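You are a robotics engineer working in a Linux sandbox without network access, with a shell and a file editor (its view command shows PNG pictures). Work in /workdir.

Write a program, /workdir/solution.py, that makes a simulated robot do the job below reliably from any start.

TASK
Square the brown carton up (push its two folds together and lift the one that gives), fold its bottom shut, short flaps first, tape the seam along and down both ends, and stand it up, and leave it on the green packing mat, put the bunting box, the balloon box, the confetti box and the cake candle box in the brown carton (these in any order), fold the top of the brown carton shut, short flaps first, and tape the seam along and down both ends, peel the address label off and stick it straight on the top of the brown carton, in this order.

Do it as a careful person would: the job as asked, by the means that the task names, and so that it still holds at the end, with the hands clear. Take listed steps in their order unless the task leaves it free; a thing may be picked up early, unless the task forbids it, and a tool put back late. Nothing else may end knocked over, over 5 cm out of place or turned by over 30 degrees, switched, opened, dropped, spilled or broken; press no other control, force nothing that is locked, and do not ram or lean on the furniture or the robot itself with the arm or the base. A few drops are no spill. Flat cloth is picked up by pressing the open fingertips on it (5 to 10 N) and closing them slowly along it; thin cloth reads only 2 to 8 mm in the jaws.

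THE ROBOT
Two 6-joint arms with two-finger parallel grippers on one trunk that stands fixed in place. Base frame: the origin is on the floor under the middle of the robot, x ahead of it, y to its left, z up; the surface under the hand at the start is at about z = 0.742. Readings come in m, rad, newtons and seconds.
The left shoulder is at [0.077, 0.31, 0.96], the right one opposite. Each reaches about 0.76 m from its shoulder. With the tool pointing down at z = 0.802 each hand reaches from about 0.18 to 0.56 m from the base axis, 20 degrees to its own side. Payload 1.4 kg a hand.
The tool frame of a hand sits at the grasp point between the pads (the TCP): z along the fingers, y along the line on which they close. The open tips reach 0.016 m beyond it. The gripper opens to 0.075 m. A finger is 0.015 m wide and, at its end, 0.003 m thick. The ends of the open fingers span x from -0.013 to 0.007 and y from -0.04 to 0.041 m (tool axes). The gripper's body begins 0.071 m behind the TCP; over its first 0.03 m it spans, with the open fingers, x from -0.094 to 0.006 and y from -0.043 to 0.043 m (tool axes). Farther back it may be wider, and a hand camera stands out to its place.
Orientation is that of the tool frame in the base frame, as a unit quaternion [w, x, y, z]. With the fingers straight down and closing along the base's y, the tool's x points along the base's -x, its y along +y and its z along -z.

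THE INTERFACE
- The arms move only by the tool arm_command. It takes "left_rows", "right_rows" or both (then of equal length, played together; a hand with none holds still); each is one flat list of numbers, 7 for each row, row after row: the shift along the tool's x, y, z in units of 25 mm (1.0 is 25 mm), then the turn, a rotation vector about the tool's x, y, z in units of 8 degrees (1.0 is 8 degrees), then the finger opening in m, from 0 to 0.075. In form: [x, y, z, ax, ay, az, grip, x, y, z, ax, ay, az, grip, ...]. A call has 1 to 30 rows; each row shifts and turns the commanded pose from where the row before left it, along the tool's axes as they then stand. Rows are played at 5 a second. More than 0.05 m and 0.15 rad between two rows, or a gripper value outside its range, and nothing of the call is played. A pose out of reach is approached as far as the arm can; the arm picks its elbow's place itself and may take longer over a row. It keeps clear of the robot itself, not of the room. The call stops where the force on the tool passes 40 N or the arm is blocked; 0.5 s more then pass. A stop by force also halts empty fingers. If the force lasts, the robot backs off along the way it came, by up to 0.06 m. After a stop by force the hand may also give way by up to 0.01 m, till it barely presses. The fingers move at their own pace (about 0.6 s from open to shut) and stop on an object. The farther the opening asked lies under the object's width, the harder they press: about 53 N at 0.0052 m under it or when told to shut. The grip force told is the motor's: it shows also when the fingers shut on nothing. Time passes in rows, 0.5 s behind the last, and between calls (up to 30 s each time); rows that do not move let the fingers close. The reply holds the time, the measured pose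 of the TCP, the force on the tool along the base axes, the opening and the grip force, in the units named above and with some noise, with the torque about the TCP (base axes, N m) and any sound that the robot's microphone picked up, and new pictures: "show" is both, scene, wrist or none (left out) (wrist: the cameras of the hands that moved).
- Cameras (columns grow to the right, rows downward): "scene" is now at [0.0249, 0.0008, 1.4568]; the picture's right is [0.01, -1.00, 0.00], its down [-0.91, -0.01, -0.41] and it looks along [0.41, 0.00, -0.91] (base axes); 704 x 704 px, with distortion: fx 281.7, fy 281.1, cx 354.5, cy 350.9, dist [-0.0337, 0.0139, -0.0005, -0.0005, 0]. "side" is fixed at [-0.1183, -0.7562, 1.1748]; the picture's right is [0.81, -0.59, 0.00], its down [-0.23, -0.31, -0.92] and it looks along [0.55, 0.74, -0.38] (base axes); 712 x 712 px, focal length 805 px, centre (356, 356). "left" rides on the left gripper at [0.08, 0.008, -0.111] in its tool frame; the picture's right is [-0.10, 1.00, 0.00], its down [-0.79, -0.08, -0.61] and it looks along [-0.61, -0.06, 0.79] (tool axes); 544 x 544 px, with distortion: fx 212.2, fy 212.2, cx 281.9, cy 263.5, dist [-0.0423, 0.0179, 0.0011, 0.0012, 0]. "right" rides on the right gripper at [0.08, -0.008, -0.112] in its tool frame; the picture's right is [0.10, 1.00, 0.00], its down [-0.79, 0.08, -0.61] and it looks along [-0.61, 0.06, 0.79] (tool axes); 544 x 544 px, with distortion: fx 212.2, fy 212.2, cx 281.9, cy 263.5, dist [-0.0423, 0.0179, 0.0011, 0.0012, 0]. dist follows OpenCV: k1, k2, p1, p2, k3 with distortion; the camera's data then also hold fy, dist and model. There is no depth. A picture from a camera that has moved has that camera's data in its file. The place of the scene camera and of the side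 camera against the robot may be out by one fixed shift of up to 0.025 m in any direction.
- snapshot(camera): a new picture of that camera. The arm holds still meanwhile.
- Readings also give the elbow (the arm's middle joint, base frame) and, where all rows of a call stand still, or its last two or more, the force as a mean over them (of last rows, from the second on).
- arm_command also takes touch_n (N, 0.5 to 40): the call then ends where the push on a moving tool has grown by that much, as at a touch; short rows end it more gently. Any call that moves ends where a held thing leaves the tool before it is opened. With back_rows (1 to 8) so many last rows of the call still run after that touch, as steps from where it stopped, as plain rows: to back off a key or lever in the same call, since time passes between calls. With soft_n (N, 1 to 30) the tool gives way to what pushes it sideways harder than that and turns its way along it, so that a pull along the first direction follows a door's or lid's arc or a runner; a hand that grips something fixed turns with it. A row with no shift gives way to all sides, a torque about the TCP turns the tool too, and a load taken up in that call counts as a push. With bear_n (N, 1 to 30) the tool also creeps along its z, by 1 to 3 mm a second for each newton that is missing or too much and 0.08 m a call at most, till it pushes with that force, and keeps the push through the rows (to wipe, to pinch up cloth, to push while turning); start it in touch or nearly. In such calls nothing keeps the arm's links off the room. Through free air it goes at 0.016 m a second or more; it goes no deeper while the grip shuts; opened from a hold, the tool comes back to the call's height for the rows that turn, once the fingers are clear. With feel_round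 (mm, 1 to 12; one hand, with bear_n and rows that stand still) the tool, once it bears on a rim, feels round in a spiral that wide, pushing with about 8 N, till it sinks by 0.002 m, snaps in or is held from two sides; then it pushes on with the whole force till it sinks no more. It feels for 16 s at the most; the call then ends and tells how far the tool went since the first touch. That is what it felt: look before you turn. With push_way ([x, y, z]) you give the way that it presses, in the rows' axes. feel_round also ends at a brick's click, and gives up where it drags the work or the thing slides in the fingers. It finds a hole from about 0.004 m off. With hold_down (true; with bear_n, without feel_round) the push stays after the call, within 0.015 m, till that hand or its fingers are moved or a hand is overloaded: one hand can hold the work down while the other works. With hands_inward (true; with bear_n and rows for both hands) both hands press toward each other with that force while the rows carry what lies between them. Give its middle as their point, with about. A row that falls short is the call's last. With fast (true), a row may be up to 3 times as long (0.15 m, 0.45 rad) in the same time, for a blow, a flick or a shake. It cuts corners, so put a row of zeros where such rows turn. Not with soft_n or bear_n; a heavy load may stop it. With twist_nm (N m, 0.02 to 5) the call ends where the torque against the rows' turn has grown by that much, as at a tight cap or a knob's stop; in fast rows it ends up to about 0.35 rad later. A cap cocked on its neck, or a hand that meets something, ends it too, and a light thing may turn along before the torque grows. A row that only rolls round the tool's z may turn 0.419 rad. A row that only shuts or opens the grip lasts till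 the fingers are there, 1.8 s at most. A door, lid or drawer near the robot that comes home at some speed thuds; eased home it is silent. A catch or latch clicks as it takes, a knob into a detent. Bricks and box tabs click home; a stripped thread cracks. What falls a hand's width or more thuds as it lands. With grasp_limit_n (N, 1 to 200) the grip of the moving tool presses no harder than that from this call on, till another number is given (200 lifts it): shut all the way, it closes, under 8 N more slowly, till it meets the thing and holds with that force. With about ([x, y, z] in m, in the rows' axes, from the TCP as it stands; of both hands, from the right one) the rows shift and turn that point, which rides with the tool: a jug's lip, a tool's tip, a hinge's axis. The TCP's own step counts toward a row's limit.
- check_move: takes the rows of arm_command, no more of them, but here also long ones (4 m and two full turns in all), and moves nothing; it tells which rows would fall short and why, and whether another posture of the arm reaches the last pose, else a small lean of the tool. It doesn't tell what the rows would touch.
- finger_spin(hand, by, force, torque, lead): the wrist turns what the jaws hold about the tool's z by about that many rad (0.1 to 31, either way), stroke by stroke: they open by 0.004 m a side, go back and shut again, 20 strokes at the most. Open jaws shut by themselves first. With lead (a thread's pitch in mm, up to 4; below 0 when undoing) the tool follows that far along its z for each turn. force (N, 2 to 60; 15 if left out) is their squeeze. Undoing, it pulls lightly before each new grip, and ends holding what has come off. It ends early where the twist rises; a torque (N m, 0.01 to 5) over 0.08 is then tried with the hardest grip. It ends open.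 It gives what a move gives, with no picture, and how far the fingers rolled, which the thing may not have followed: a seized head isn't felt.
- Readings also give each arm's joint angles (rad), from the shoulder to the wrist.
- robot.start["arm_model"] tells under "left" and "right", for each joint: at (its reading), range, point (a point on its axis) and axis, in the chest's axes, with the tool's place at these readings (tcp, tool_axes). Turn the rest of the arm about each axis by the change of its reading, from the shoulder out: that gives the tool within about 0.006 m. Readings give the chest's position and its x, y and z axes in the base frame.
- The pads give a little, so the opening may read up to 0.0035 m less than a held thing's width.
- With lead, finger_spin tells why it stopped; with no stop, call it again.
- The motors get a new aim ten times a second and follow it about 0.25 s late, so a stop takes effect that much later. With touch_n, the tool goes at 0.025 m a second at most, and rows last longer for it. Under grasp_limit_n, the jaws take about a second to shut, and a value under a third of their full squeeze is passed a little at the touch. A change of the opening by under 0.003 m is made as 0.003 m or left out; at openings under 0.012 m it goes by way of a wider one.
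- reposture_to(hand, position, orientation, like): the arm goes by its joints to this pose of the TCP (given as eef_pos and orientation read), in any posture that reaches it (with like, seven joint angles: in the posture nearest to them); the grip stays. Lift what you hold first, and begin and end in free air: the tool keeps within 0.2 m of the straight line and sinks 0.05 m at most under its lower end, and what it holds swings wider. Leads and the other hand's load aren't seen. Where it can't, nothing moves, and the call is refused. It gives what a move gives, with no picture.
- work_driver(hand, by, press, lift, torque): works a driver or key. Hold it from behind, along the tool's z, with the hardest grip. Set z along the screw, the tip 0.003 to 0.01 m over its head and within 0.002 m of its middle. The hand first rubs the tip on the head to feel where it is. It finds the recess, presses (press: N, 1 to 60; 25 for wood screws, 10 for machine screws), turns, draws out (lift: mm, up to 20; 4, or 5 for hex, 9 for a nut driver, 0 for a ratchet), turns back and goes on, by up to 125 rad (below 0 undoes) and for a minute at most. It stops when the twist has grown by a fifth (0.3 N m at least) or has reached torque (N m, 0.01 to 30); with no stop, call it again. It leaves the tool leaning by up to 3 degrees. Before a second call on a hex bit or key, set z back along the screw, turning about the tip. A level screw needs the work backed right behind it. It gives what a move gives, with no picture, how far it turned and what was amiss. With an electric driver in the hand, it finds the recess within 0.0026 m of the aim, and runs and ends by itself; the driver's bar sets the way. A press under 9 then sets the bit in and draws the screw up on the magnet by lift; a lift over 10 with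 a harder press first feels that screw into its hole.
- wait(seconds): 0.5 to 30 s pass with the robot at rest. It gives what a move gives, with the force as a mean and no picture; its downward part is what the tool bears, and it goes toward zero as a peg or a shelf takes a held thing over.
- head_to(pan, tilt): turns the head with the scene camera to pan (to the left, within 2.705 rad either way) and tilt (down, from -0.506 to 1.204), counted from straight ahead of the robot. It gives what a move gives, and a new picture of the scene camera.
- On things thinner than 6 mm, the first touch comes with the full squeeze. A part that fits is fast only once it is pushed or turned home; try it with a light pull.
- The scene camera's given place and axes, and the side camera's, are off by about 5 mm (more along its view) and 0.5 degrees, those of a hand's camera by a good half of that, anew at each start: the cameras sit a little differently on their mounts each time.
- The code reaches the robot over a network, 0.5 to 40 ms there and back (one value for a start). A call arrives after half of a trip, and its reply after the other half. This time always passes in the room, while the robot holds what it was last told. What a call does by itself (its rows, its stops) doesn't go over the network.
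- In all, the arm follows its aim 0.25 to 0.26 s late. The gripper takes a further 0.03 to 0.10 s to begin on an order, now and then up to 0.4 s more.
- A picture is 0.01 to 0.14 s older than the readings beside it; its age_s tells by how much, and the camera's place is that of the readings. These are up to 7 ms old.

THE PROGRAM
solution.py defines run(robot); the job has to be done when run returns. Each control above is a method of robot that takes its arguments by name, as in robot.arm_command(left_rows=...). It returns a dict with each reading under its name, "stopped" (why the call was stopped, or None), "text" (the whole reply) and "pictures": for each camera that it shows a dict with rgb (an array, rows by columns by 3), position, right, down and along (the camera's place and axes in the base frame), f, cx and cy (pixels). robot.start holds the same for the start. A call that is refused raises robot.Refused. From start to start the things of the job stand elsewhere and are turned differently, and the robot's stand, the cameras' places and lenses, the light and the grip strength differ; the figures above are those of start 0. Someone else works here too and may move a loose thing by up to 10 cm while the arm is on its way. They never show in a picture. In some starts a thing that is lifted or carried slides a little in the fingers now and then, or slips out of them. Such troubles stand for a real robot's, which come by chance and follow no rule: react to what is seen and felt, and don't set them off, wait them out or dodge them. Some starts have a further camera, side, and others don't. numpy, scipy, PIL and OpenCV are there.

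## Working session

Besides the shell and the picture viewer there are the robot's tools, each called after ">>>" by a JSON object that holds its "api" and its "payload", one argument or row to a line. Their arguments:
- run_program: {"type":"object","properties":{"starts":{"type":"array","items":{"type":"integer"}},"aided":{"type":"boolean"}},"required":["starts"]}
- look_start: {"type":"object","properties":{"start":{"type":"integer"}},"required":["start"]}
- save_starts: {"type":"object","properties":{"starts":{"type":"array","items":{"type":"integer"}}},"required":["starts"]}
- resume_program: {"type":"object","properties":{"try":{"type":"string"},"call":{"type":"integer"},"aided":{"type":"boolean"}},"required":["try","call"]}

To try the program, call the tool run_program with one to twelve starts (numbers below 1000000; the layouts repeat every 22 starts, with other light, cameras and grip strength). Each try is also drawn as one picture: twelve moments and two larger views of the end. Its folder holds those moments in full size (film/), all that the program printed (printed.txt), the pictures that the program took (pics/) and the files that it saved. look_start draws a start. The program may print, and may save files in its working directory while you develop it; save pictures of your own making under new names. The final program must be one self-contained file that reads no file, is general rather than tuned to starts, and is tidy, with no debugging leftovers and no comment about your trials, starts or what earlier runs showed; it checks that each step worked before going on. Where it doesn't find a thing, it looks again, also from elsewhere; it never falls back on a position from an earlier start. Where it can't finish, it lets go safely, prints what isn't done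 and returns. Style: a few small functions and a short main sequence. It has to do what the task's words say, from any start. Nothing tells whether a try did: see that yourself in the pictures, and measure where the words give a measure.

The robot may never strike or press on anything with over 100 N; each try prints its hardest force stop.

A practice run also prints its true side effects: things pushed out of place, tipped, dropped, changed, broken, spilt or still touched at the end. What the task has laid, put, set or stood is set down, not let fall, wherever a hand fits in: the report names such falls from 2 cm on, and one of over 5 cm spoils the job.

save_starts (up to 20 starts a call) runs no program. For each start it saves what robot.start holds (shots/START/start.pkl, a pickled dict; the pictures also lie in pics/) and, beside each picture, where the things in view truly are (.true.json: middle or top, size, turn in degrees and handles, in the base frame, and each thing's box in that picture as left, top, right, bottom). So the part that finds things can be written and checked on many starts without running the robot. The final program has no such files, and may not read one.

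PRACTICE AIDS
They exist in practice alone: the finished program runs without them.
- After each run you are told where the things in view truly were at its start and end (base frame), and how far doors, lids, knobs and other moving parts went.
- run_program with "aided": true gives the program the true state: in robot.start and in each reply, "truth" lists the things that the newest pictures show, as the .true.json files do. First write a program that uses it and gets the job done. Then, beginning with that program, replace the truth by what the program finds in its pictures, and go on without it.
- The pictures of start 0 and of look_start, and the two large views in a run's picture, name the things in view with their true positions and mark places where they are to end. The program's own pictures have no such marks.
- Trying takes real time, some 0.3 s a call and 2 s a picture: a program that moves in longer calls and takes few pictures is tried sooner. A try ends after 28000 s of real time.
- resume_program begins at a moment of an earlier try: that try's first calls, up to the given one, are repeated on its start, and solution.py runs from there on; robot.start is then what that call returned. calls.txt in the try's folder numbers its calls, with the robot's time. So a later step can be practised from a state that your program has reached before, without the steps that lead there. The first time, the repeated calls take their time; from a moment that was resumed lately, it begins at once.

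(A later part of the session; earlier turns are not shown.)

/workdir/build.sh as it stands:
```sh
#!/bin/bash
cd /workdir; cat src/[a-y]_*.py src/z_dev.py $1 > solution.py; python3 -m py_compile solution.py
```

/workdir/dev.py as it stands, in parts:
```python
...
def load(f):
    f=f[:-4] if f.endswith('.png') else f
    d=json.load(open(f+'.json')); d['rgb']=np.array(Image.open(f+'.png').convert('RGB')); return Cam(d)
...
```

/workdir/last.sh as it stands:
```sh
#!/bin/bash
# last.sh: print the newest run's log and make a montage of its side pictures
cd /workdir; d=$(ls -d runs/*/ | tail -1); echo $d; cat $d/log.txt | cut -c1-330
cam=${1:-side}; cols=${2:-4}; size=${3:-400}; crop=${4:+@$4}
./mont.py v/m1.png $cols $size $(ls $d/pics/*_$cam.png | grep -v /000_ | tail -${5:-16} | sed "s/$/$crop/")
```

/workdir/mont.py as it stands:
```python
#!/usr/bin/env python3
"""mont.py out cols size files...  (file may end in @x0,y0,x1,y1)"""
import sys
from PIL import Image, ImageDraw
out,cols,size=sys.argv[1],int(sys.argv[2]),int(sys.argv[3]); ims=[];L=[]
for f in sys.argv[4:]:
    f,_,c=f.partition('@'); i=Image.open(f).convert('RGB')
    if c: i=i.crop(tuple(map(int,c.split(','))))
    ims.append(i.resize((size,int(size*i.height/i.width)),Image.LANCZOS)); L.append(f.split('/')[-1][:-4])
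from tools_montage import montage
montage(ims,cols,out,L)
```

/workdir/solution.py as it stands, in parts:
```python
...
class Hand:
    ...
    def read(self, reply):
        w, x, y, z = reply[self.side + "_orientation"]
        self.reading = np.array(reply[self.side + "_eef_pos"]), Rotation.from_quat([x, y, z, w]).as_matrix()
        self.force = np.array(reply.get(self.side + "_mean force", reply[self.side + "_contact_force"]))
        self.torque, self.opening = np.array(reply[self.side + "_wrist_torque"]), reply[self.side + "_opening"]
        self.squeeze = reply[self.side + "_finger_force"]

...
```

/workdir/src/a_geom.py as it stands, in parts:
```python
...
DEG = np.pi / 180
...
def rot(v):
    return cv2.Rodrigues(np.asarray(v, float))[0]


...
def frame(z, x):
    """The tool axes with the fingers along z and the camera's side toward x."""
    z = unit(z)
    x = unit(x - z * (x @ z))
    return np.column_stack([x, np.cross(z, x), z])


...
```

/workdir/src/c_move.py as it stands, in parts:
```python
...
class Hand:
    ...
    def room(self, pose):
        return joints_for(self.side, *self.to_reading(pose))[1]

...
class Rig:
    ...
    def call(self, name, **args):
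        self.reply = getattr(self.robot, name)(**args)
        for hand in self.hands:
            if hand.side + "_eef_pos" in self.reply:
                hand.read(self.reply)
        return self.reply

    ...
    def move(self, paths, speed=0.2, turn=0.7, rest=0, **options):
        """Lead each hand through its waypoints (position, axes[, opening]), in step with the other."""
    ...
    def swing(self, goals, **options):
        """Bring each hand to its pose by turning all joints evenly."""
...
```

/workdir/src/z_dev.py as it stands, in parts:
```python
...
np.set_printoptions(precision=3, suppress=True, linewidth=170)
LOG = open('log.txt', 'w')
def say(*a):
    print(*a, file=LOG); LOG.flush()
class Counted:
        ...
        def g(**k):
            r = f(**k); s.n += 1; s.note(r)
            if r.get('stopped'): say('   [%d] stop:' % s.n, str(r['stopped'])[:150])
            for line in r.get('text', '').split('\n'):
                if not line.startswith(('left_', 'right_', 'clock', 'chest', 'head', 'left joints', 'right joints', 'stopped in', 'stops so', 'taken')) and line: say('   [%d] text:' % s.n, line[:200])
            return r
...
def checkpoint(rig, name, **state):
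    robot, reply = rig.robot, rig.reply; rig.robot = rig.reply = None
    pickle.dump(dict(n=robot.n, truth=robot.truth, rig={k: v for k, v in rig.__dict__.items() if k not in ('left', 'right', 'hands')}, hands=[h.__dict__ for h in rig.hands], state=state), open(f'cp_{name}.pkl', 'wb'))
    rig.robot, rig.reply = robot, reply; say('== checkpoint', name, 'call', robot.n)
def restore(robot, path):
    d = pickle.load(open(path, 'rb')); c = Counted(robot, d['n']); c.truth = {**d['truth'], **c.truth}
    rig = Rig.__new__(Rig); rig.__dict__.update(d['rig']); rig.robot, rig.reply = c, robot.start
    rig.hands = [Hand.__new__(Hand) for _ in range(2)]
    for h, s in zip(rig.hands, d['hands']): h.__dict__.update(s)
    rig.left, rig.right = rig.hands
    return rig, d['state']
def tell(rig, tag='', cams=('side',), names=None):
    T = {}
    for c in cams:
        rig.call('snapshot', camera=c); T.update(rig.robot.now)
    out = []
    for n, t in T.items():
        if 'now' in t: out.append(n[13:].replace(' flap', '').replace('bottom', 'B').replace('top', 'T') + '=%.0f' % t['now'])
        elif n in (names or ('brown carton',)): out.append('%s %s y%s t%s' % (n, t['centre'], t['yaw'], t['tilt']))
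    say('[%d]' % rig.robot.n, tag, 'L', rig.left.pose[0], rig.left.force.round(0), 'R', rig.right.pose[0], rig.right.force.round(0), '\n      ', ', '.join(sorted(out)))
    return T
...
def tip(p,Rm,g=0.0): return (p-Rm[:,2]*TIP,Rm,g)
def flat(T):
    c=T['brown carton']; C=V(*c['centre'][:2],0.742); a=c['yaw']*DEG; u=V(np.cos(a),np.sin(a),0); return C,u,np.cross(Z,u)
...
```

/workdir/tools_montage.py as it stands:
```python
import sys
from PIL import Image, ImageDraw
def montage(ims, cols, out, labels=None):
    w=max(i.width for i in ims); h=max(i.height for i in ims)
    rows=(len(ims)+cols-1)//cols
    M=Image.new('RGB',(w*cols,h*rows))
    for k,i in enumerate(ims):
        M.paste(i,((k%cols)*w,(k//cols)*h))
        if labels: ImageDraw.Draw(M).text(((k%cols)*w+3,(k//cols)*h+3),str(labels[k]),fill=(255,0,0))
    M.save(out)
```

View /workdir/v/m1.png

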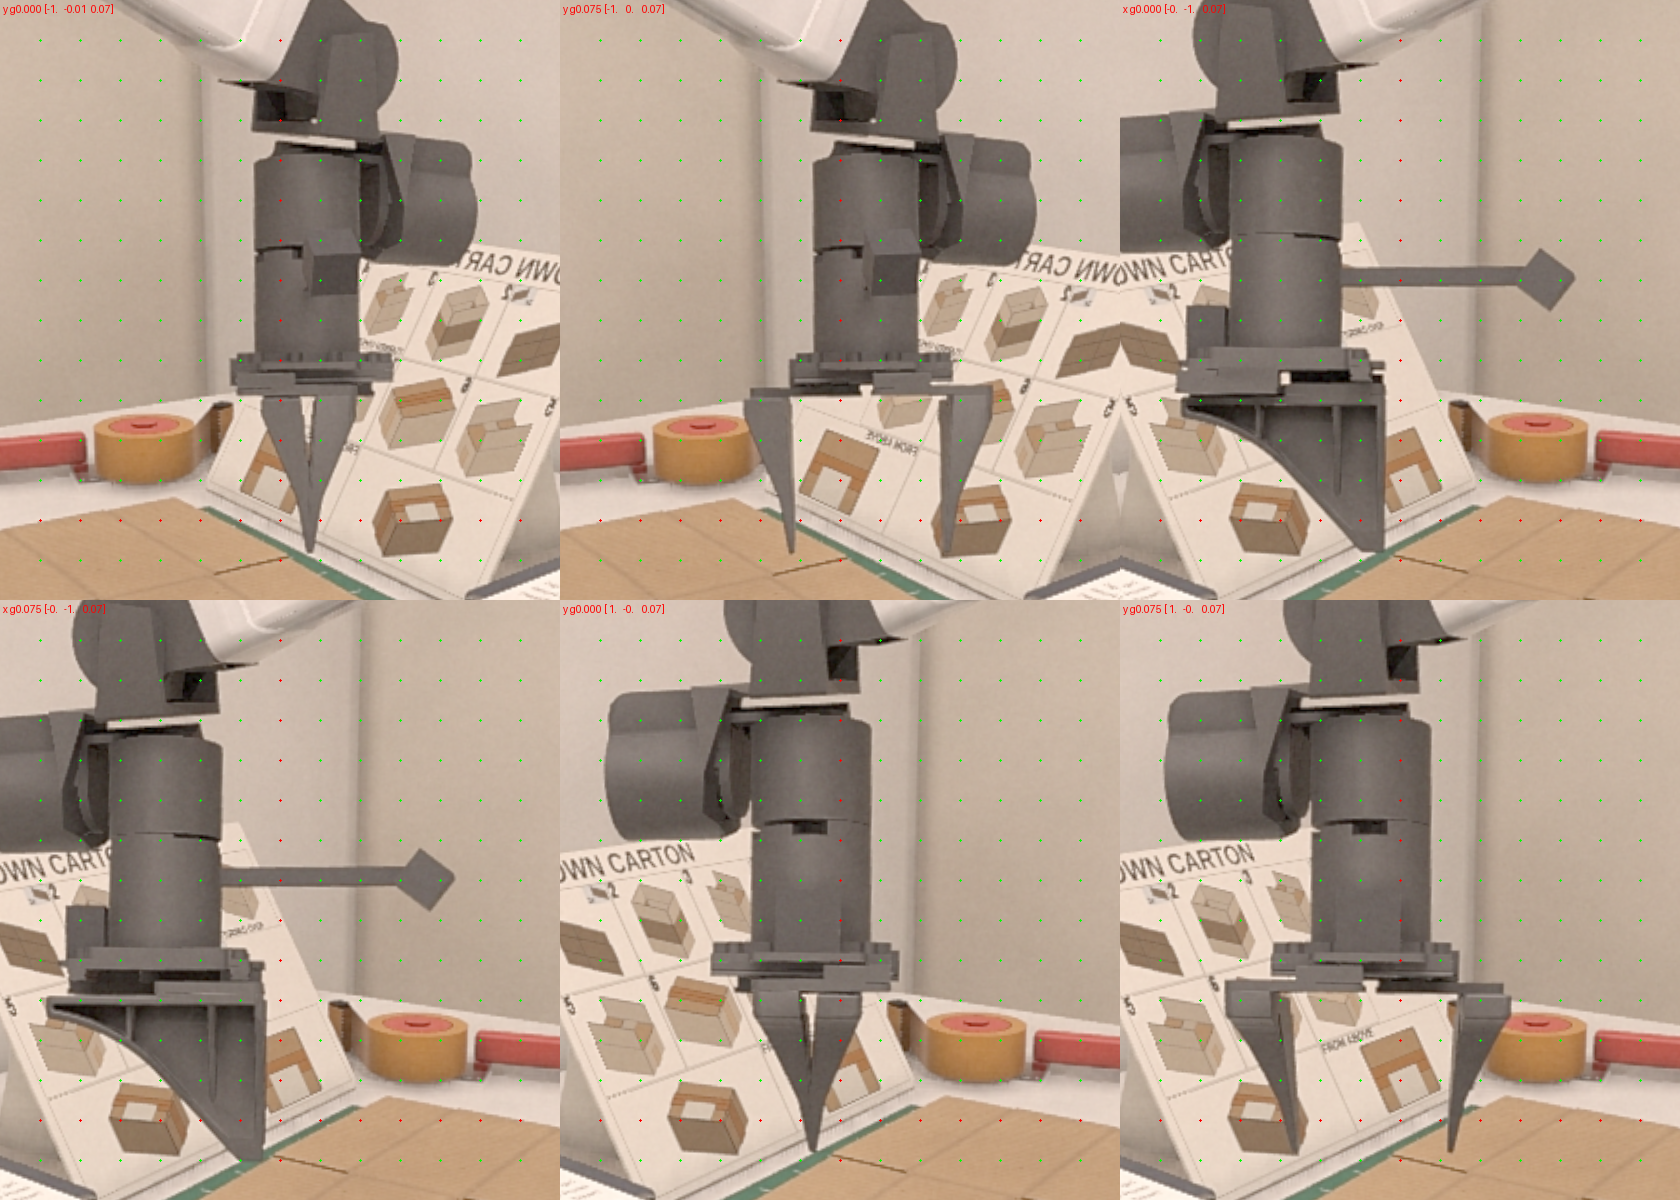

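```bash
cd /workdir && cat > e3.py <<'EOF'
def experiment(robot):
    rig,_=restore(robot,'/workdir/runs/008_start7/cp_drag.pkl'); L,R=rig.hands; T=rig.robot.truth
    C,u,v=flat(T)
    RL=frame(-Z,-v); RR=frame(-Z-1.0*u,-v)
    pin=C+0.045*u+0.062*v; B=C+0.255*u
    say([h.room(p[:2]) for h,p in ((L,tip(pin,RL)),(R,tip(B,RR)))])
    rig.swing({L:tip(pin+0.06*Z,RL),R:tip(B+0.02*u+0.06*Z,RR)})
    rig.move({L:[tip(pin+0.018*Z,RL)],R:[tip(B+0.015*u+0.002*Z,RR)]},speed=0.08,rest=1)
    rig.call('snapshot',camera='left'); rig.call('snapshot',camera='right');tell(rig,'before')
    rig.move({L:[tip(pin+0.000*Z,RL)]},speed=0.03,rest=2); tell(rig,'pinned'); rig.call('snapshot',camera='left')
    rig.move({R:[tip(B-0.006*u+0.001*Z,RR)]},speed=0.03,rest=2); tell(rig,'under'); rig.call('snapshot',camera='right')
    checkpoint(rig,'pin',pin=pin,RL=RL,RR=RR,B=B)
    for k in (0.005,0.01,0.015,0.02,0.03):
        rig.move({R:[tip(B-(0.008+k*0.15)*u+k*Z,RR)]},speed=0.03,rest=2); tell(rig,'lift %.3f'%k)
    rig.move({R:[tip(B+0.03*u+k*Z,RR)]},speed=0.03,rest=2); tell(rig,'released')
    rig.move({L:[tip(pin+0.06*Z,RL)]},speed=0.03,rest=2); tell(rig,'unpinned')
EOF
./build.sh e3.py; sed -i "s/elif n in (names or ('brown carton',)): out.append('%s %s y%s t%s' % (n, t\['centre'\], t\['yaw'\], t\['tilt'\]))/elif n in (names or ('brown carton',)): out.append('%s %s y%s t%s' % (n, t.get('centre'), t.get('yaw'), t.get('tilt')))/" src/z_dev.py; ./build.sh e3.py
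```

```text
(no output)
```

>>> {"api": "resume_program", "payload": {
  "try": "008_start7",
  "call": 32,
  "aided": true
}}

```text
start 7: the program ran to its end; ended at 49 s after 0 calls; force stops 0; side effects: none; picture: runs/014_start7/film.png
truly, at the start (base frame, m): brown carton middle [0.454, 0.11, 0.744], turned -88.0 degrees; green packing mat top [0.435, 0.05, 0.742], turned -90.0 degrees; bunting box middle [0.458, 0.515, 0.755], turned 44.0 degrees; brown carton inside top [0.41, 0.109, 0.82], turned -88.0 degrees; balloon box middle [0.323, -0.36, 0.758], turned -169.0 degrees; confetti box middle [0.325, -0.263, 0.757], turned -109.0 degrees; cake candle box middle [0.379, 0.318, 0.751], turned 25.0 degrees; address label middle [0.562, 0.345, 0.816], turned -98.0 degrees; brown carton back bottom flap middle [0.37, -0.042, 0.753], turned to 0.0 degrees (shut 90.0, open 0.0); brown carton left bottom flap middle [0.369, 0.138, 0.75], turned to 0.0 degrees (shut 90.0, open 0.0); brown carton right bottom flap middle [0.374, -0.072, 0.746], turned to -0.0 degrees (shut 90.0, open 0.0); brown carton front bottom flap middle [0.366, 0.107, 0.744], turned to 0.0 degrees (shut 90.0, open 0.0); brown carton left wall middle [0.454, 0.14, 0.75], turned to 2.0 degrees (shut 90.0, open 0.0); brown carton back wall middle [0.459, -0.04, 0.753], turned to 178.0 degrees (shut 90.0, open 0.0); brown carton left top flap middle [0.539, 0.142, 0.75], turned to 0.0 degrees (shut 90.0, open 0.0); label feeder middle [0.588, 0.341, 0.777], turned -98.0 degrees
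truly, at the end (base frame, m): brown carton middle [0.435, 0.072, 0.744], turned -90.0 degrees; green packing mat top [0.435, 0.05, 0.742], turned -90.0 degrees; bunting box middle [0.458, 0.515, 0.755], turned 44.0 degrees; brown carton inside top [0.39, 0.072, 0.82], turned -90.0 degrees; balloon box middle [0.323, -0.36, 0.758], turned -169.0 degrees; confetti box middle [0.325, -0.263, 0.757], turned -109.0 degrees; cake candle box middle [0.379, 0.318, 0.751], turned 25.0 degrees; address label middle [0.562, 0.345, 0.816], turned -98.0 degrees; brown carton left bottom flap middle [0.35, 0.102, 0.75], turned to 0.0 degrees (shut 90.0, open 0.0); brown carton right bottom flap middle [0.35, -0.108, 0.746], turned to -0.0 degrees (shut 90.0, open 0.0); brown carton front bottom flap middle [0.346, 0.072, 0.744], turned to 0.0 degrees (shut 90.0, open 0.0); brown carton back bottom flap middle [0.346, -0.078, 0.753], turned to 0.0 degrees (shut 90.0, open 0.0); brown carton left wall middle [0.435, 0.102, 0.75], turned to 2.0 degrees (shut 90.0, open 0.0); brown carton back wall middle [0.435, -0.078, 0.753], turned to 178.0 degrees (shut 90.0, open 0.0); brown carton left top flap middle [0.52, 0.102, 0.75], turned to 0.0 degrees (shut 90.0, open 0.0); brown carton front top flap middle [0.524, 0.072, 0.744], turned to 0.0 degrees (shut 90.0, open 0.0)
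truly, parts that move: brown carton back bottom flap turns from 90 (shut) to 0 (open) degrees: 0 at the start, 0 to 0 on the way, 0 at the end; brown carton left bottom flap turns from 90 (shut) to 0 (open) degrees: 0 at the start, 0 to 0 on the way, 0 at the end; brown carton right bottom flap turns from 90 (shut) to 0 (open) degrees: -0 at the start, -0 to -0 on the way, -0 at the end; brown carton front bottom flap turns from 90 (shut) to 0 (open) degrees: 0 at the start, 0 to 0 on the way, 0 at the end; brown carton left wall turns from 90 (shut) to 0 (open) degrees: 2 at the start, 2 to 2 on the way, 2 at the end; brown carton back wall turns from 90 (shut) to 0 (open) degrees: 178 at the start, 178 to 178 on the way, 178 at the end; brown carton left top flap turns from 90 (shut) to 0 (open) degrees: 0 at the start, 0 to 0 on the way, 0 at the end; brown carton front top flap turns from 90 (shut) to 0 (open) degrees: 0 at the start, 0 to 0 on the way, 0 at the end
EXC
```

```bash
cd /workdir && ./last.sh side 3 500 230,230,530,480 9
```

```text
runs/014_start7/
[np.float64(-0.23184188018976926), np.float64(0.780168367867641)]
Traceback (most recent call last):
  File "solution.py", line 453, in run
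    try: experiment(robot)
         ~~~~~~~~~~^^^^^^^
  File "solution.py", line 467, in experiment
    rig.swing({L:tip(pin+0.06*Z,RL),R:tip(B+0.02*u+0.06*Z,RR)})
    ~~~~~~~~~^^^^^^^^^^^^^^^^^^^^^^^^^^^^^^^^^^^^^^^^^^^^^^^^^^
  File "solution.py", line 355, in swing
    raise Failed(f"a pose of the {hand.side} hand is out of reach")
<run_path>.Failed: a pose of the left hand is out of reach
ls: cannot access 'runs/014_start7//pics/*_side.png': No such file or directory
Traceback (most recent call last):
  File "/workdir/./mont.py", line 11, in <module>
    montage(ims,cols,out,L)
    ~~~~~~~^^^^^^^^^^^^^^^^
  File "/workdir/tools_montage.py", line 4, in montage
    w=max(i.width for i in ims); h=max(i.height for i in ims)
ValueError: max() iterable argument is empty
```

View /workdir/v/m1.png

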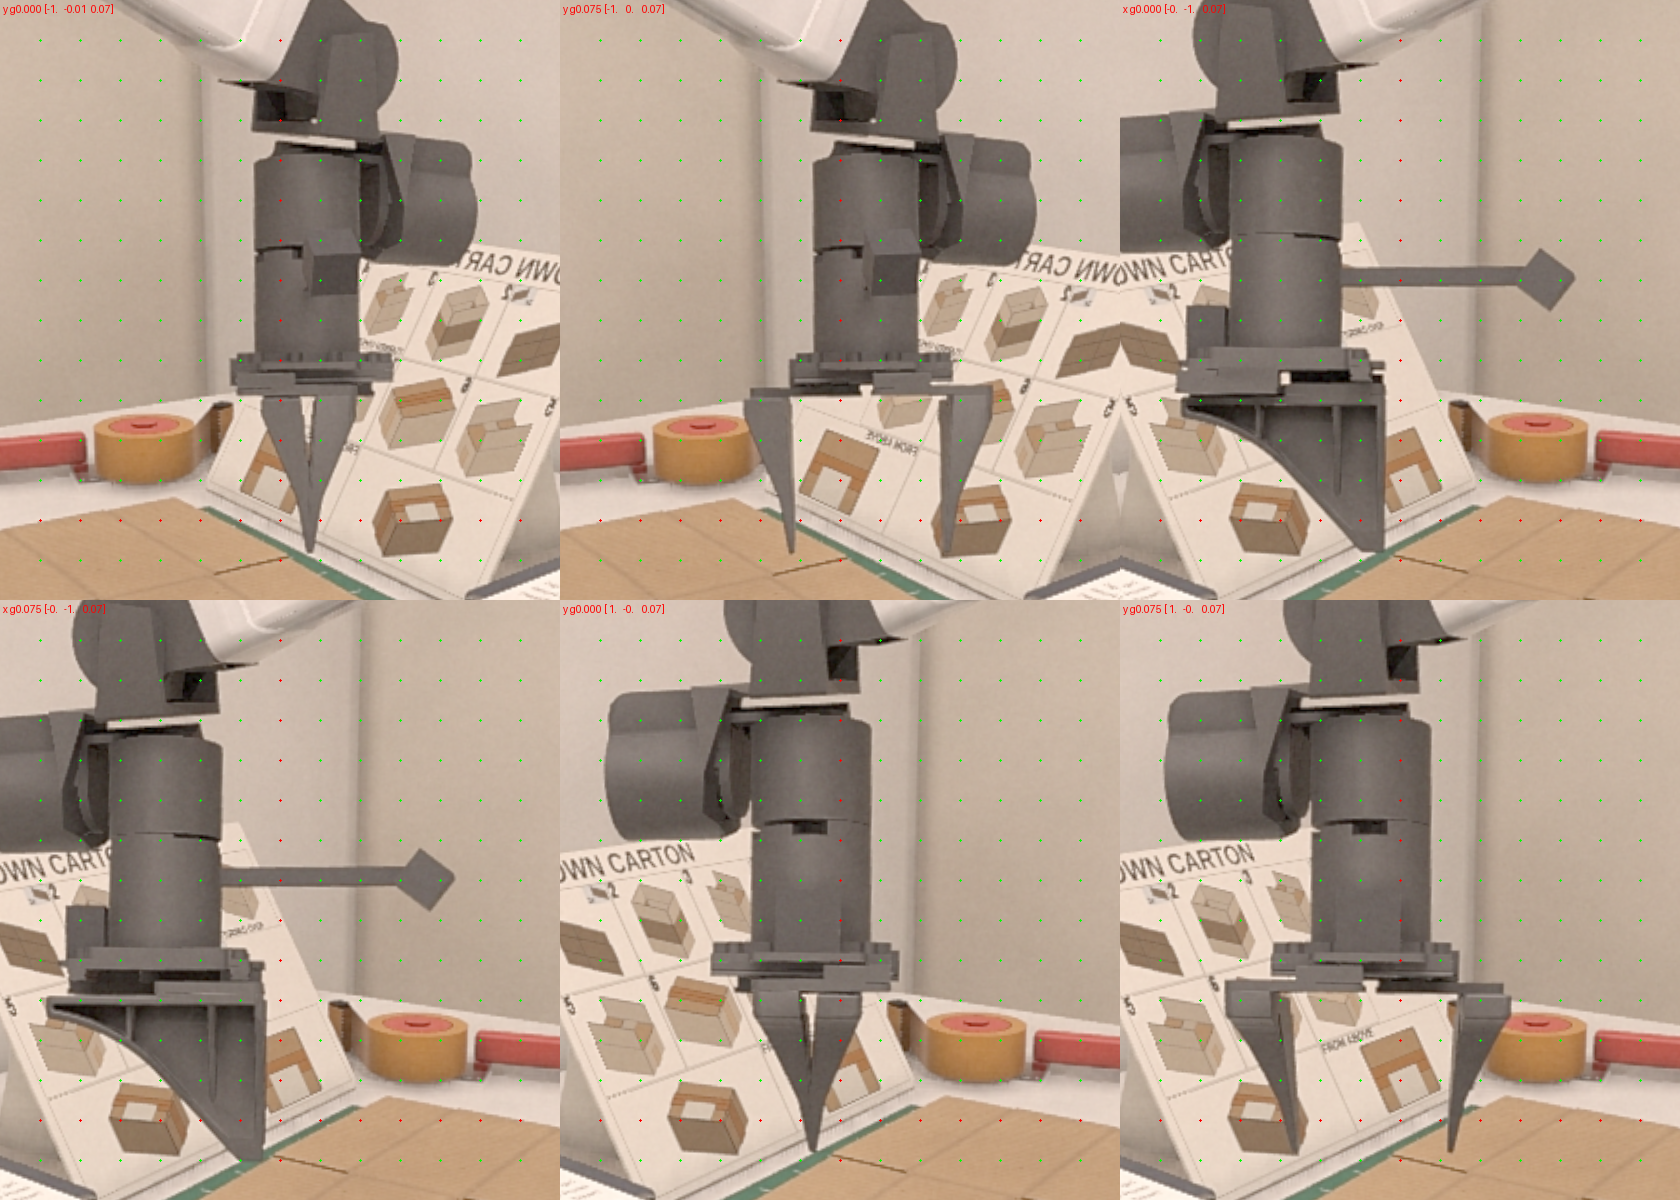

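```bash
cd /workdir && sed -i 's|^cam=|rm -f v/m1.png; cam=|' last.sh && cat > dry.py <<'EOF'
#!/usr/bin/env python3
"""Runs solution.py against a kinematic stand-in, to catch reach errors and typos."""
import os,sys,pickle,numpy as np
from scipy.spatial.transform import Rotation
os.makedirs('/tmp/dry',exist_ok=True); os.chdir('/tmp/dry')
G={}; exec(compile(open('/workdir/solution.py').read(),'solution.py','exec'),G)
class Mock:
    Refused=RuntimeError
    def __init__(s):
        s.start=pickle.load(open('/workdir/shots/%s/start.pkl'%(sys.argv[1] if len(sys.argv)>1 else 7),'rb')); s.P={}; s.g={}
    def reply(s,pics=()):
        r=dict(s.start); r['stopped']=None; r['text']=''; r['truth']=[]
        for h in G['RIG'].hands:
            p,R=s.P.get(h.side,h.aim); x,y,z,w=Rotation.from_matrix(R).as_quat()
            r[h.side+'_eef_pos']=list(p); r[h.side+'_orientation']=[w,x,y,z]; r[h.side+'_opening']=s.g.get(h.side,h.grip)
        return r
    def arm_command(s,**k):
        for h in G['RIG'].hands:
            rows=np.reshape(k.get(h.side+'_rows',[]),(-1,7)); p,R=h.aim
            for r in rows:
                assert np.linalg.norm(r[:3])*0.025<0.0501*(3 if k.get('fast') else 1) and (np.linalg.norm(r[3:6])*8*np.pi/180<0.1501*(3 if k.get('fast') else 1) or np.linalg.norm(r[3:5])<1e-6) and 0<=r[6]<=0.075,r
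                p=p+R@r[:3]*0.025; R=R@G['rot'](r[3:6]*8*np.pi/180); s.g[h.side]=r[6]
            s.P[h.side]=(p,R)
        return s.reply()
    def __getattr__(s,n): return lambda **k: s.reply()
G['DRY']=True
G['run'](Mock())
t=open('log.txt').read().split('\n'); print('\n'.join(l[:220] for l in t if not l.startswith(('[','      ')) or l.startswith('[np') or '-v' in sys.argv)[-2500:])
EOF
chmod +x dry.py; python3 - <<'EOF'
s=open('/workdir/src/z_dev.py').read()
s=s.replace("    rig.left, rig.right = rig.hands\n","    rig.left, rig.right = rig.hands\n    globals()['RIG'] = rig\n")
s=s.replace("LOG = open('log.txt', 'w')","LOG = open('log.txt', 'w'); DRY = False")
open('/workdir/src/z_dev.py','w').write(s)
EOF
sed -i 's/RL=frame(-Z,-v);/RL=frame(-Z+0.5*v,-v);/; s/pin=C+0.045\*u+0.062\*v/pin=C+0.045*u+0.075*v/' e3.py; ./build.sh e3.py; ./dry.py
```

```text
[np.float64(0.4921205991328357), np.float64(0.780168367867641)]
== checkpoint pin call 43
```

>>> {"api": "resume_program", "payload": {
  "try": "008_start7",
  "call": 32,
  "aided": true
}}

```text
start 7: the program ran to its end; ended at 68 s after 25 calls; force stops 0; side effects: none; picture: runs/015_start7/film.png
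truly, at the start (base frame, m): brown carton middle [0.454, 0.11, 0.744], turned -88.0 degrees; green packing mat top [0.435, 0.05, 0.742], turned -90.0 degrees; bunting box middle [0.458, 0.515, 0.755], turned 44.0 degrees; brown carton inside top [0.41, 0.109, 0.82], turned -88.0 degrees; balloon box middle [0.323, -0.36, 0.758], turned -169.0 degrees; confetti box middle [0.325, -0.263, 0.757], turned -109.0 degrees; cake candle box middle [0.379, 0.318, 0.751], turned 25.0 degrees; address label middle [0.562, 0.345, 0.816], turned -98.0 degrees; brown carton back bottom flap middle [0.37, -0.042, 0.753], turned to 0.0 degrees (shut 90.0, open 0.0); brown carton left bottom flap middle [0.369, 0.138, 0.75], turned to 0.0 degrees (shut 90.0, open 0.0); brown carton right bottom flap middle [0.374, -0.072, 0.746], turned to -0.0 degrees (shut 90.0, open 0.0); brown carton front bottom flap middle [0.366, 0.107, 0.744], turned to 0.0 degrees (shut 90.0, open 0.0); brown carton left wall middle [0.454, 0.14, 0.75], turned to 2.0 degrees (shut 90.0, open 0.0); brown carton back wall middle [0.459, -0.04, 0.753], turned to 178.0 degrees (shut 90.0, open 0.0); brown carton left top flap middle [0.539, 0.142, 0.75], turned to 0.0 degrees (shut 90.0, open 0.0); label feeder middle [0.588, 0.341, 0.777], turned -98.0 degrees
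truly, at the end (base frame, m): brown carton middle [0.434, 0.074, 0.744], turned -88.0 degrees; green packing mat top [0.435, 0.05, 0.742], turned -90.0 degrees; bunting box middle [0.458, 0.515, 0.755], turned 44.0 degrees; brown carton inside top [0.39, 0.073, 0.82], turned -88.0 degrees; balloon box middle [0.323, -0.36, 0.758], turned -169.0 degrees; confetti box middle [0.325, -0.263, 0.757], turned -109.0 degrees; cake candle box middle [0.379, 0.318, 0.751], turned 25.0 degrees; address label middle [0.562, 0.345, 0.816], turned -98.0 degrees; brown carton front top flap middle [0.523, 0.077, 0.744], turned to 0.9 degrees (shut 90.0, open 0.0); brown carton left top flap middle [0.518, 0.107, 0.751], turned to -0.5 degrees (shut 90.0, open 0.0); brown carton left wall middle [0.434, 0.104, 0.75], turned to 2.0 degrees (shut 90.0, open 0.0); brown carton back top flap middle [0.528, -0.073, 0.753], turned to 0.4 degrees (shut 90.0, open 0.0); brown carton right wall middle [0.44, -0.106, 0.746], turned to 2.0 degrees (shut 90.0, open 0.0); brown carton back wall middle [0.439, -0.076, 0.753], turned to 178.0 degrees (shut 90.0, open 0.0); brown carton right bottom flap middle [0.355, -0.108, 0.746], turned to 0.0 degrees (shut 90.0, open 0.0); brown carton back bottom flap middle [0.35, -0.078, 0.753], turned to 0.0 degrees (shut 90.0, open 0.0)
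truly, parts that move: brown carton back bottom flap turns from 90 (shut) to 0 (open) degrees: 0 at the start, 0 to 0 on the way, 0 at the end; brown carton left bottom flap turns from 90 (shut) to 0 (open) degrees: 0 at the start, 0 to 0 on the way, 0 at the end; brown carton right bottom flap turns from 90 (shut) to 0 (open) degrees: -0 at the start, -0 to -0 on the way, 0 at the end; brown carton front bottom flap turns from 90 (shut) to 0 (open) degrees: 0 at the start, 0 to 0 on the way, 0 at the end; brown carton left wall turns from 90 (shut) to 0 (open) degrees: 2 at the start, 2 to 2 on the way, 2 at the end; brown carton back wall turns from 90 (shut) to 0 (open) degrees: 178 at the start, 178 to 178 on the way, 178 at the end; brown carton left top flap turns from 90 (shut) to 0 (open) degrees: 0 at the start, -2.9 to 0.4 on the way, -0.5 at the end; brown carton front top flap turns from 90 (shut) to 0 (open) degrees: 0 at the start, 0 to 3.5 on the way, 0.9 at the end
```

```bash
cd /workdir && ./last.sh side 3 400 230,230,530,450 9
```

```text
runs/015_start7/
[np.float64(0.4921205991328357), np.float64(0.780168367867641)]
[37] before L [0.502 0.027 0.777] [-0.  1.  1.] R [ 0.434 -0.212  0.756] [ 0.  0. -0.] 
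       back B=0, back T=0, back wall=178, brown carton [0.435, 0.072, 0.744] y-90.0 t0, front T=0, left T=0, left wall=2, right B=-0, right wall=2
[39] pinned L [0.501 0.027 0.762] [-2.  0.  6.] R [ 0.434 -0.212  0.756] [-0. -0.  0.] 
       back B=0, back T=0, back wall=178, brown carton [0.435, 0.072, 0.744] y-90.0 t0, front T=0, left T=0, left wall=2, right B=-0, right wall=2
[42] under L [0.501 0.027 0.762] [-2.  1.  7.] R [ 0.435 -0.191  0.753] [ 1. -3.  2.] 
       back B=0, back T=0, back wall=178, brown carton [0.435, 0.072, 0.744] y-90.0 t0, front T=0, left T=0, left wall=2, right B=-0, right wall=2
== checkpoint pin call 43
[45] lift 0.005 L [0.502 0.027 0.762] [-1.  1.  6.] R [ 0.434 -0.19   0.754] [ 1. -4. -0.] 
       back B=0, back T=0, back wall=178, brown carton [0.435, 0.073, 0.744] y-90.0 t0, front T=0, left T=0, left wall=2, right B=-0, right wall=2
[47] lift 0.010 L [0.502 0.027 0.762] [-2.  1.  8.] R [ 0.435 -0.191  0.755] [ 1. -2. -4.] 
       back B=0, back T=0, back wall=178, brown carton [0.435, 0.072, 0.744] y-90.0 t0, front T=0, left T=-0, left wall=2, right B=-0, right wall=2
[49] lift 0.015 L [0.503 0.027 0.763] [-2.  1. 10.] R [ 0.436 -0.191  0.759] [ 0. -2. -5.] 
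       back B=0, back T=-0, back wall=178, brown carton [0.436, 0.072, 0.746] y-90.0 t2, front T=2, left T=-1, left wall=2, right B=-0, right wall=2
[51] lift 0.020 L [0.504 0.027 0.764] [-2.  1. 11.] R [ 0.437 -0.192  0.764] [ 2. -2. -6.] 
       back B=0, back T=-0, back wall=178, brown carton [0.437, 0.072, 0.747] y-90.0 t3, front T=2, left T=-2, left wall=2, right B=-0, right wall=2
[53] lift 0.030 L [0.504 0.027 0.765] [-4.  2. 13.] R [ 0.439 -0.192  0.77 ] [ 2. -3. -7.] 
       back B=0, back T=-0, back wall=178, brown carton [0.437, 0.072, 0.75] y-89.0 t4, front T=4, left T=-3, left wall=2, right B=-0, right wall=2
[55] released L [0.506 0.027 0.762] [-0.  0.  5.] R [ 0.436 -0.225  0.782] [-1.  0.  1.] 
       back T=0, back wall=178, brown carton [0.439, 0.071, 0.744] y-89.0 t0, front B=0, front T=1, left T=-2, left wall=2, right B=-0, right wall=2
[57] unpinned L [0.503 0.029 0.815] [ 0. -0. -1.] R [ 0.436 -0.225  0.782] [-1.  1.  1.] 
       back B=0, back T=0, back wall=178, brown carton [0.434, 0.074, 0.744] y-88.0 t0, front T=1, left T=-0, left wall=2, right B=0, right wall=2
```

View /workdir/v/m1.png

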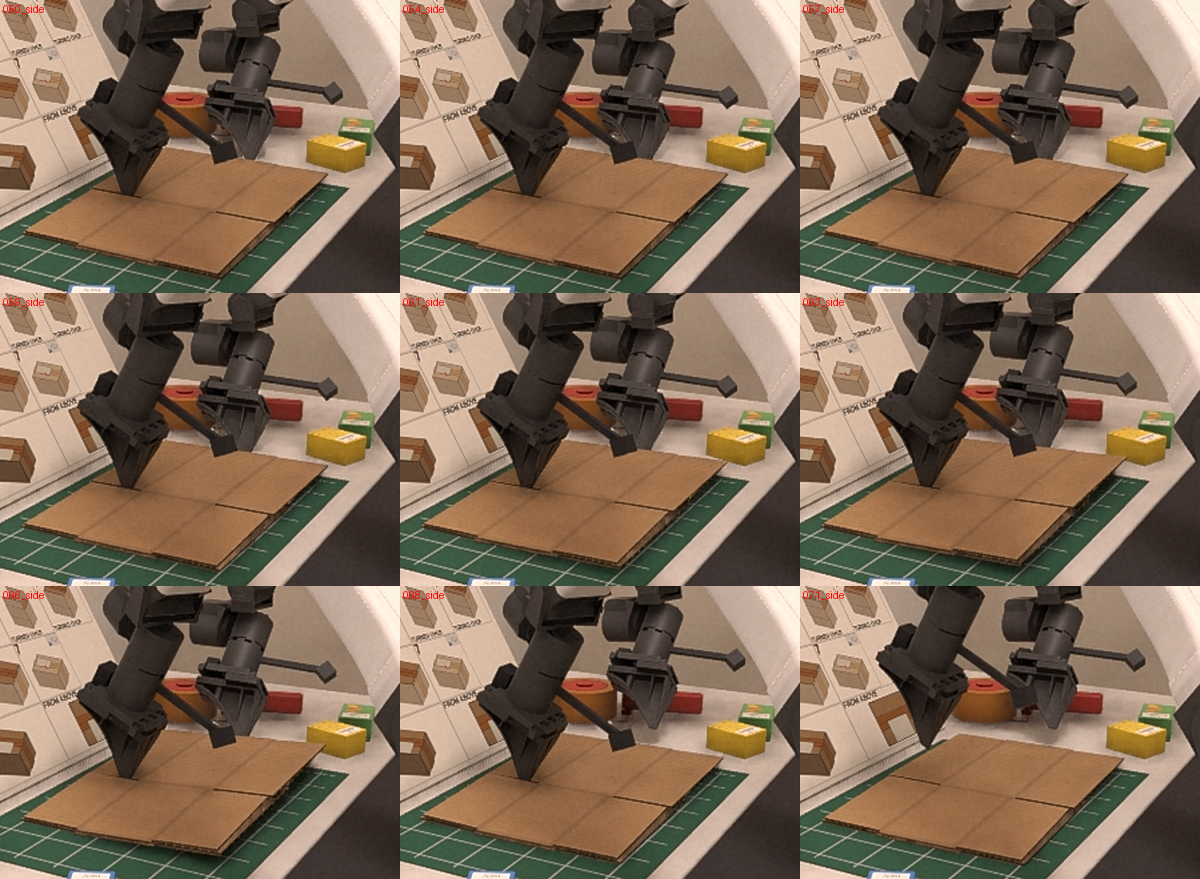

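```bash
cd /workdir && ls runs/015_start7/pics | grep png | tr '\n' ' '; d=runs/015_start7/pics; f=($(ls $d/*_left.png)); g=($(ls $d/*_right.png)); ./mont.py v/m1.png 4 380 ${f[0]}@220,170,340,290 ${f[1]}@220,170,340,290 ${g[0]}@230,170,350,290 ${g[1]}@230,170,350,290
```

```text
043_scene.png 046_left.png 047_right.png 048_side.png 050_side.png 051_left.png 054_side.png 055_right.png 057_side.png 059_side.png 061_side.png 063_side.png 066_side.png 068_side.png 071_side.png 
```

View /workdir/v/m1.png

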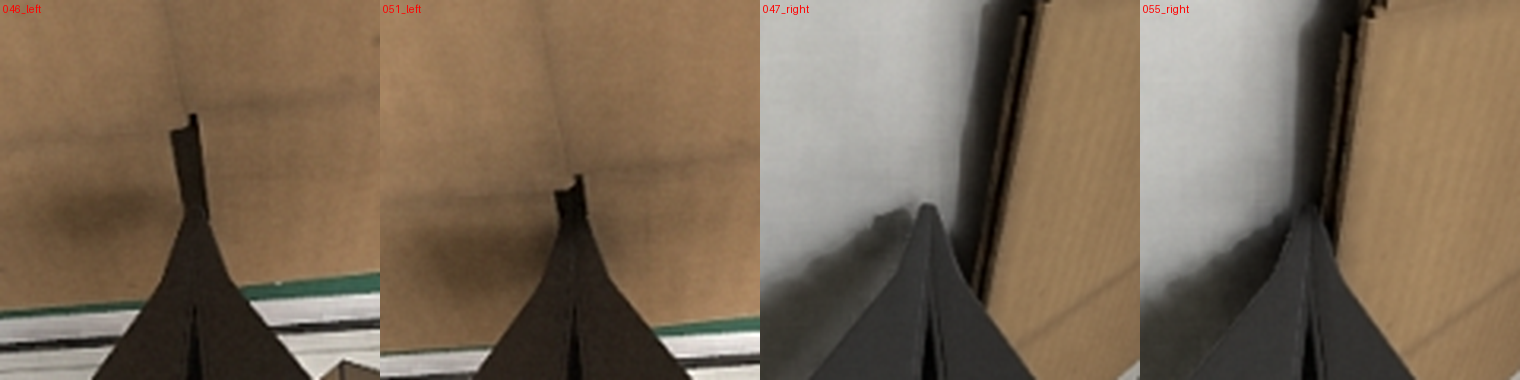

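```bash
cd /workdir && cat > e3.py <<'EOF'
def experiment(robot):
    rig,_=restore(robot,'/workdir/runs/008_start7/cp_drag.pkl'); L,R=rig.hands; T=rig.robot.truth
    C,u,v=flat(T)
    RL=rot(v*9*DEG*np.sign(np.cross(v,-u)[2]))@frame(-Z+0.5*v,-v); RR=frame(-Z-1.0*u,-v)
    y=RL[:,1]*np.sign(RL[:,1]@u); say('y',y)
    pin=C+0.045*u+0.075*v-y*0.039; B=C+0.255*u+0.042*v
    g=0.075
    rig.swing({L:tip(pin+0.06*Z,RL,g),R:tip(B+0.02*u+0.06*Z,RR)})
    rig.move({L:[tip(pin+0.018*Z,RL,g)],R:[tip(B+0.015*u+0.002*Z,RR)]},speed=0.08,rest=1)
    rig.call('snapshot',camera='left')
    rig.move({L:[tip(pin+0.000*Z,RL,g)]},speed=0.03,rest=2); tell(rig,'pinned'); rig.call('snapshot',camera='left')
    rig.move({R:[tip(B-0.004*u+0.002*Z,RR)]},speed=0.03,rest=2); tell(rig,'under')
    for k in (0.01,0.015,0.02,0.03):
        rig.move({R:[tip(B-(0.005+k*0.15)*u+k*Z,RR)]},speed=0.03,rest=2); tell(rig,'lift %.3f'%k)
    rig.call('snapshot',camera='left')
    rig.move({R:[tip(B+0.03*u+k*Z,RR)]},speed=0.03,rest=2); tell(rig,'released')
    rig.move({L:[tip(pin+0.06*Z,RL,g)]},speed=0.03,rest=2); tell(rig,'unpinned')
EOF
./build.sh e3.py; ./dry.py
```

```text
y [ 0.    -0.988 -0.156]
```

>>> {"api": "resume_program", "payload": {
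  "try": "008_start7",
  "call": 32,
  "aided": true
}}

```text
start 7: the program ran to its end; ended at 66 s after 21 calls; force stops 0; side effects: none; picture: runs/016_start7/film.png
truly, at the start (base frame, m): brown carton middle [0.454, 0.11, 0.744], turned -88.0 degrees; green packing mat top [0.435, 0.05, 0.742], turned -90.0 degrees; bunting box middle [0.458, 0.515, 0.755], turned 44.0 degrees; brown carton inside top [0.41, 0.109, 0.82], turned -88.0 degrees; balloon box middle [0.323, -0.36, 0.758], turned -169.0 degrees; confetti box middle [0.325, -0.263, 0.757], turned -109.0 degrees; cake candle box middle [0.379, 0.318, 0.751], turned 25.0 degrees; address label middle [0.562, 0.345, 0.816], turned -98.0 degrees; brown carton back bottom flap middle [0.37, -0.042, 0.753], turned to 0.0 degrees (shut 90.0, open 0.0); brown carton left bottom flap middle [0.369, 0.138, 0.75], turned to 0.0 degrees (shut 90.0, open 0.0); brown carton right bottom flap middle [0.374, -0.072, 0.746], turned to -0.0 degrees (shut 90.0, open 0.0); brown carton front bottom flap middle [0.366, 0.107, 0.744], turned to 0.0 degrees (shut 90.0, open 0.0); brown carton left wall middle [0.454, 0.14, 0.75], turned to 2.0 degrees (shut 90.0, open 0.0); brown carton back wall middle [0.459, -0.04, 0.753], turned to 178.0 degrees (shut 90.0, open 0.0); brown carton left top flap middle [0.539, 0.142, 0.75], turned to 0.0 degrees (shut 90.0, open 0.0); label feeder middle [0.588, 0.341, 0.777], turned -98.0 degrees
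truly, at the end (base frame, m): brown carton middle [0.435, 0.072, 0.744], turned -90.0 degrees; green packing mat top [0.435, 0.05, 0.742], turned -90.0 degrees; bunting box middle [0.458, 0.515, 0.755], turned 44.0 degrees; brown carton inside top [0.391, 0.072, 0.82], turned -90.0 degrees; balloon box middle [0.323, -0.36, 0.758], turned -169.0 degrees; confetti box middle [0.325, -0.263, 0.757], turned -109.0 degrees; cake candle box middle [0.379, 0.318, 0.751], turned 25.0 degrees; address label middle [0.562, 0.345, 0.816], turned -98.0 degrees; brown carton front top flap middle [0.524, 0.072, 0.744], turned to 0.0 degrees (shut 90.0, open 0.0); brown carton left top flap middle [0.52, 0.102, 0.75], turned to 0.0 degrees (shut 90.0, open 0.0); brown carton left wall middle [0.435, 0.102, 0.75], turned to 2.0 degrees (shut 90.0, open 0.0); brown carton right wall middle [0.436, -0.108, 0.746], turned to 2.0 degrees (shut 90.0, open 0.0); red tape gun middle [0.576, -0.313, 0.769], turned 14.0 degrees; brown carton back wall middle [0.436, -0.078, 0.753], turned to 178.0 degrees (shut 90.0, open 0.0); brown carton back top flap middle [0.524, -0.078, 0.753], turned to 0.5 degrees (shut 90.0, open 0.0); brown carton left bottom flap middle [0.35, 0.102, 0.75], turned to 0.0 degrees (shut 90.0, open 0.0)
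truly, parts that move: brown carton back bottom flap turns from 90 (shut) to 0 (open) degrees: 0 at the start, 0 to 0 on the way, 0 at the end; brown carton left bottom flap turns from 90 (shut) to 0 (open) degrees: 0 at the start, 0 to 0 on the way, 0 at the end; brown carton right bottom flap turns from 90 (shut) to 0 (open) degrees: -0 at the start, -0 to -0 on the way, -0 at the end; brown carton front bottom flap turns from 90 (shut) to 0 (open) degrees: 0 at the start, 0 to 0 on the way, 0 at the end; brown carton left wall turns from 90 (shut) to 0 (open) degrees: 2 at the start, 2 to 2 on the way, 2 at the end; brown carton back wall turns from 90 (shut) to 0 (open) degrees: 178 at the start, 178 to 178 on the way, 178 at the end; brown carton left top flap turns from 90 (shut) to 0 (open) degrees: 0 at the start, 0 to 0 on the way, 0 at the end; brown carton front top flap turns from 90 (shut) to 0 (open) degrees: 0 at the start, 0 to 0 on the way, 0 at the end
```

```bash
cd /workdir && ./last.sh side 3 400 230,230,530,450 6; d=$(ls -d runs/*/|tail -1); ./mont.py v/m2.png 3 400 $(ls $d/pics/*_left.png | sed 's/$/@190,150,390,300/')
```

```text
runs/016_start7/
y [ 0.    -0.988 -0.156]
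[37] pinned L [0.502 0.063 0.767] [-2.  2.  4.] R [ 0.481 -0.206  0.77 ] [-3. -1. 16.] 
       back T=0, back wall=178, brown carton [0.435, 0.072, 0.744] y-90.0 t0, front B=0, front T=0, left B=0, left T=0, left wall=2
[40] under L [0.502 0.063 0.767] [-2.  2.  5.] R [ 0.488 -0.19   0.767] [-0. -4. 15.] 
       back T=0, back wall=178, brown carton [0.435, 0.072, 0.744] y-90.0 t0, front B=0, front T=0, left B=0, left T=0, left wall=2
[42] lift 0.010 L [0.502 0.063 0.767] [-3.  2.  6.] R [ 0.487 -0.188  0.768] [ 1. -2.  8.] 
       back T=0, back wall=178, brown carton [0.435, 0.072, 0.744] y-90.0 t0, front B=0, front T=0, left B=0, left T=0, left wall=2
[44] lift 0.015 L [0.502 0.063 0.767] [-3.  2.  7.] R [ 0.484 -0.186  0.77 ] [ 1. -0.  2.] 
       back T=0, back wall=178, brown carton [0.435, 0.072, 0.744] y-90.0 t0, front B=0, front T=0, left B=0, left T=0, left wall=2, right B=-0
[46] lift 0.020 L [0.502 0.063 0.767] [-2.  2.  6.] R [ 0.481 -0.186  0.773] [ 1. -0.  1.] 
       back T=0, back wall=178, brown carton [0.435, 0.072, 0.744] y-90.0 t0, front B=0, front T=0, left B=0, left T=0, left wall=2, right B=-0
[48] lift 0.030 L [0.502 0.063 0.767] [-3.  2.  6.] R [ 0.478 -0.185  0.783] [ 1. -1. -1.] 
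       back T=0, back wall=178, brown carton [0.435, 0.072, 0.744] y-90.0 t0, front B=0, front T=0, left B=0, left T=0, left wall=2, right B=-0
[51] released L [0.502 0.063 0.767] [-2.  2.  6.] R [ 0.478 -0.223  0.785] [-1.  0.  0.] 
       back T=0, back wall=178, brown carton [0.435, 0.072, 0.744] y-90.0 t0, front B=0, front T=0, left B=0, left T=0, left wall=2
[53] unpinned L [0.502 0.064 0.82 ] [ 0.  0. -1.] R [ 0.478 -0.223  0.785] [-1.  0.  0.] 
       back T=0, back wall=178, brown carton [0.435, 0.072, 0.744] y-90.0 t0, front B=0, front T=0, left B=0, left T=0, left wall=2
```

View /workdir/v/m2.png

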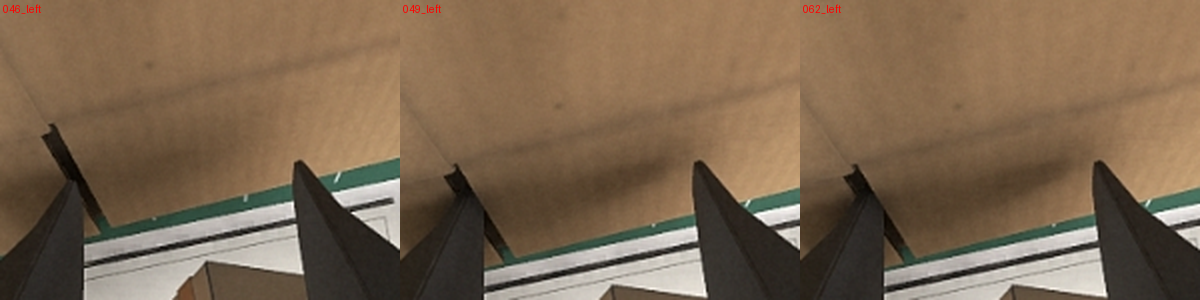

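```bash
cd /workdir && sed -i 's/RR=frame(-Z-1.0\*u,-v)/RR=frame(-Z-0.85*u+0.5*v,-v)/; s/B=C+0.255\*u+0.042\*v/B=C+0.255*u+0.035*v/' e3.py; ./build.sh e3.py; ./dry.py
```

```text
y [ 0.    -0.988 -0.156]
```

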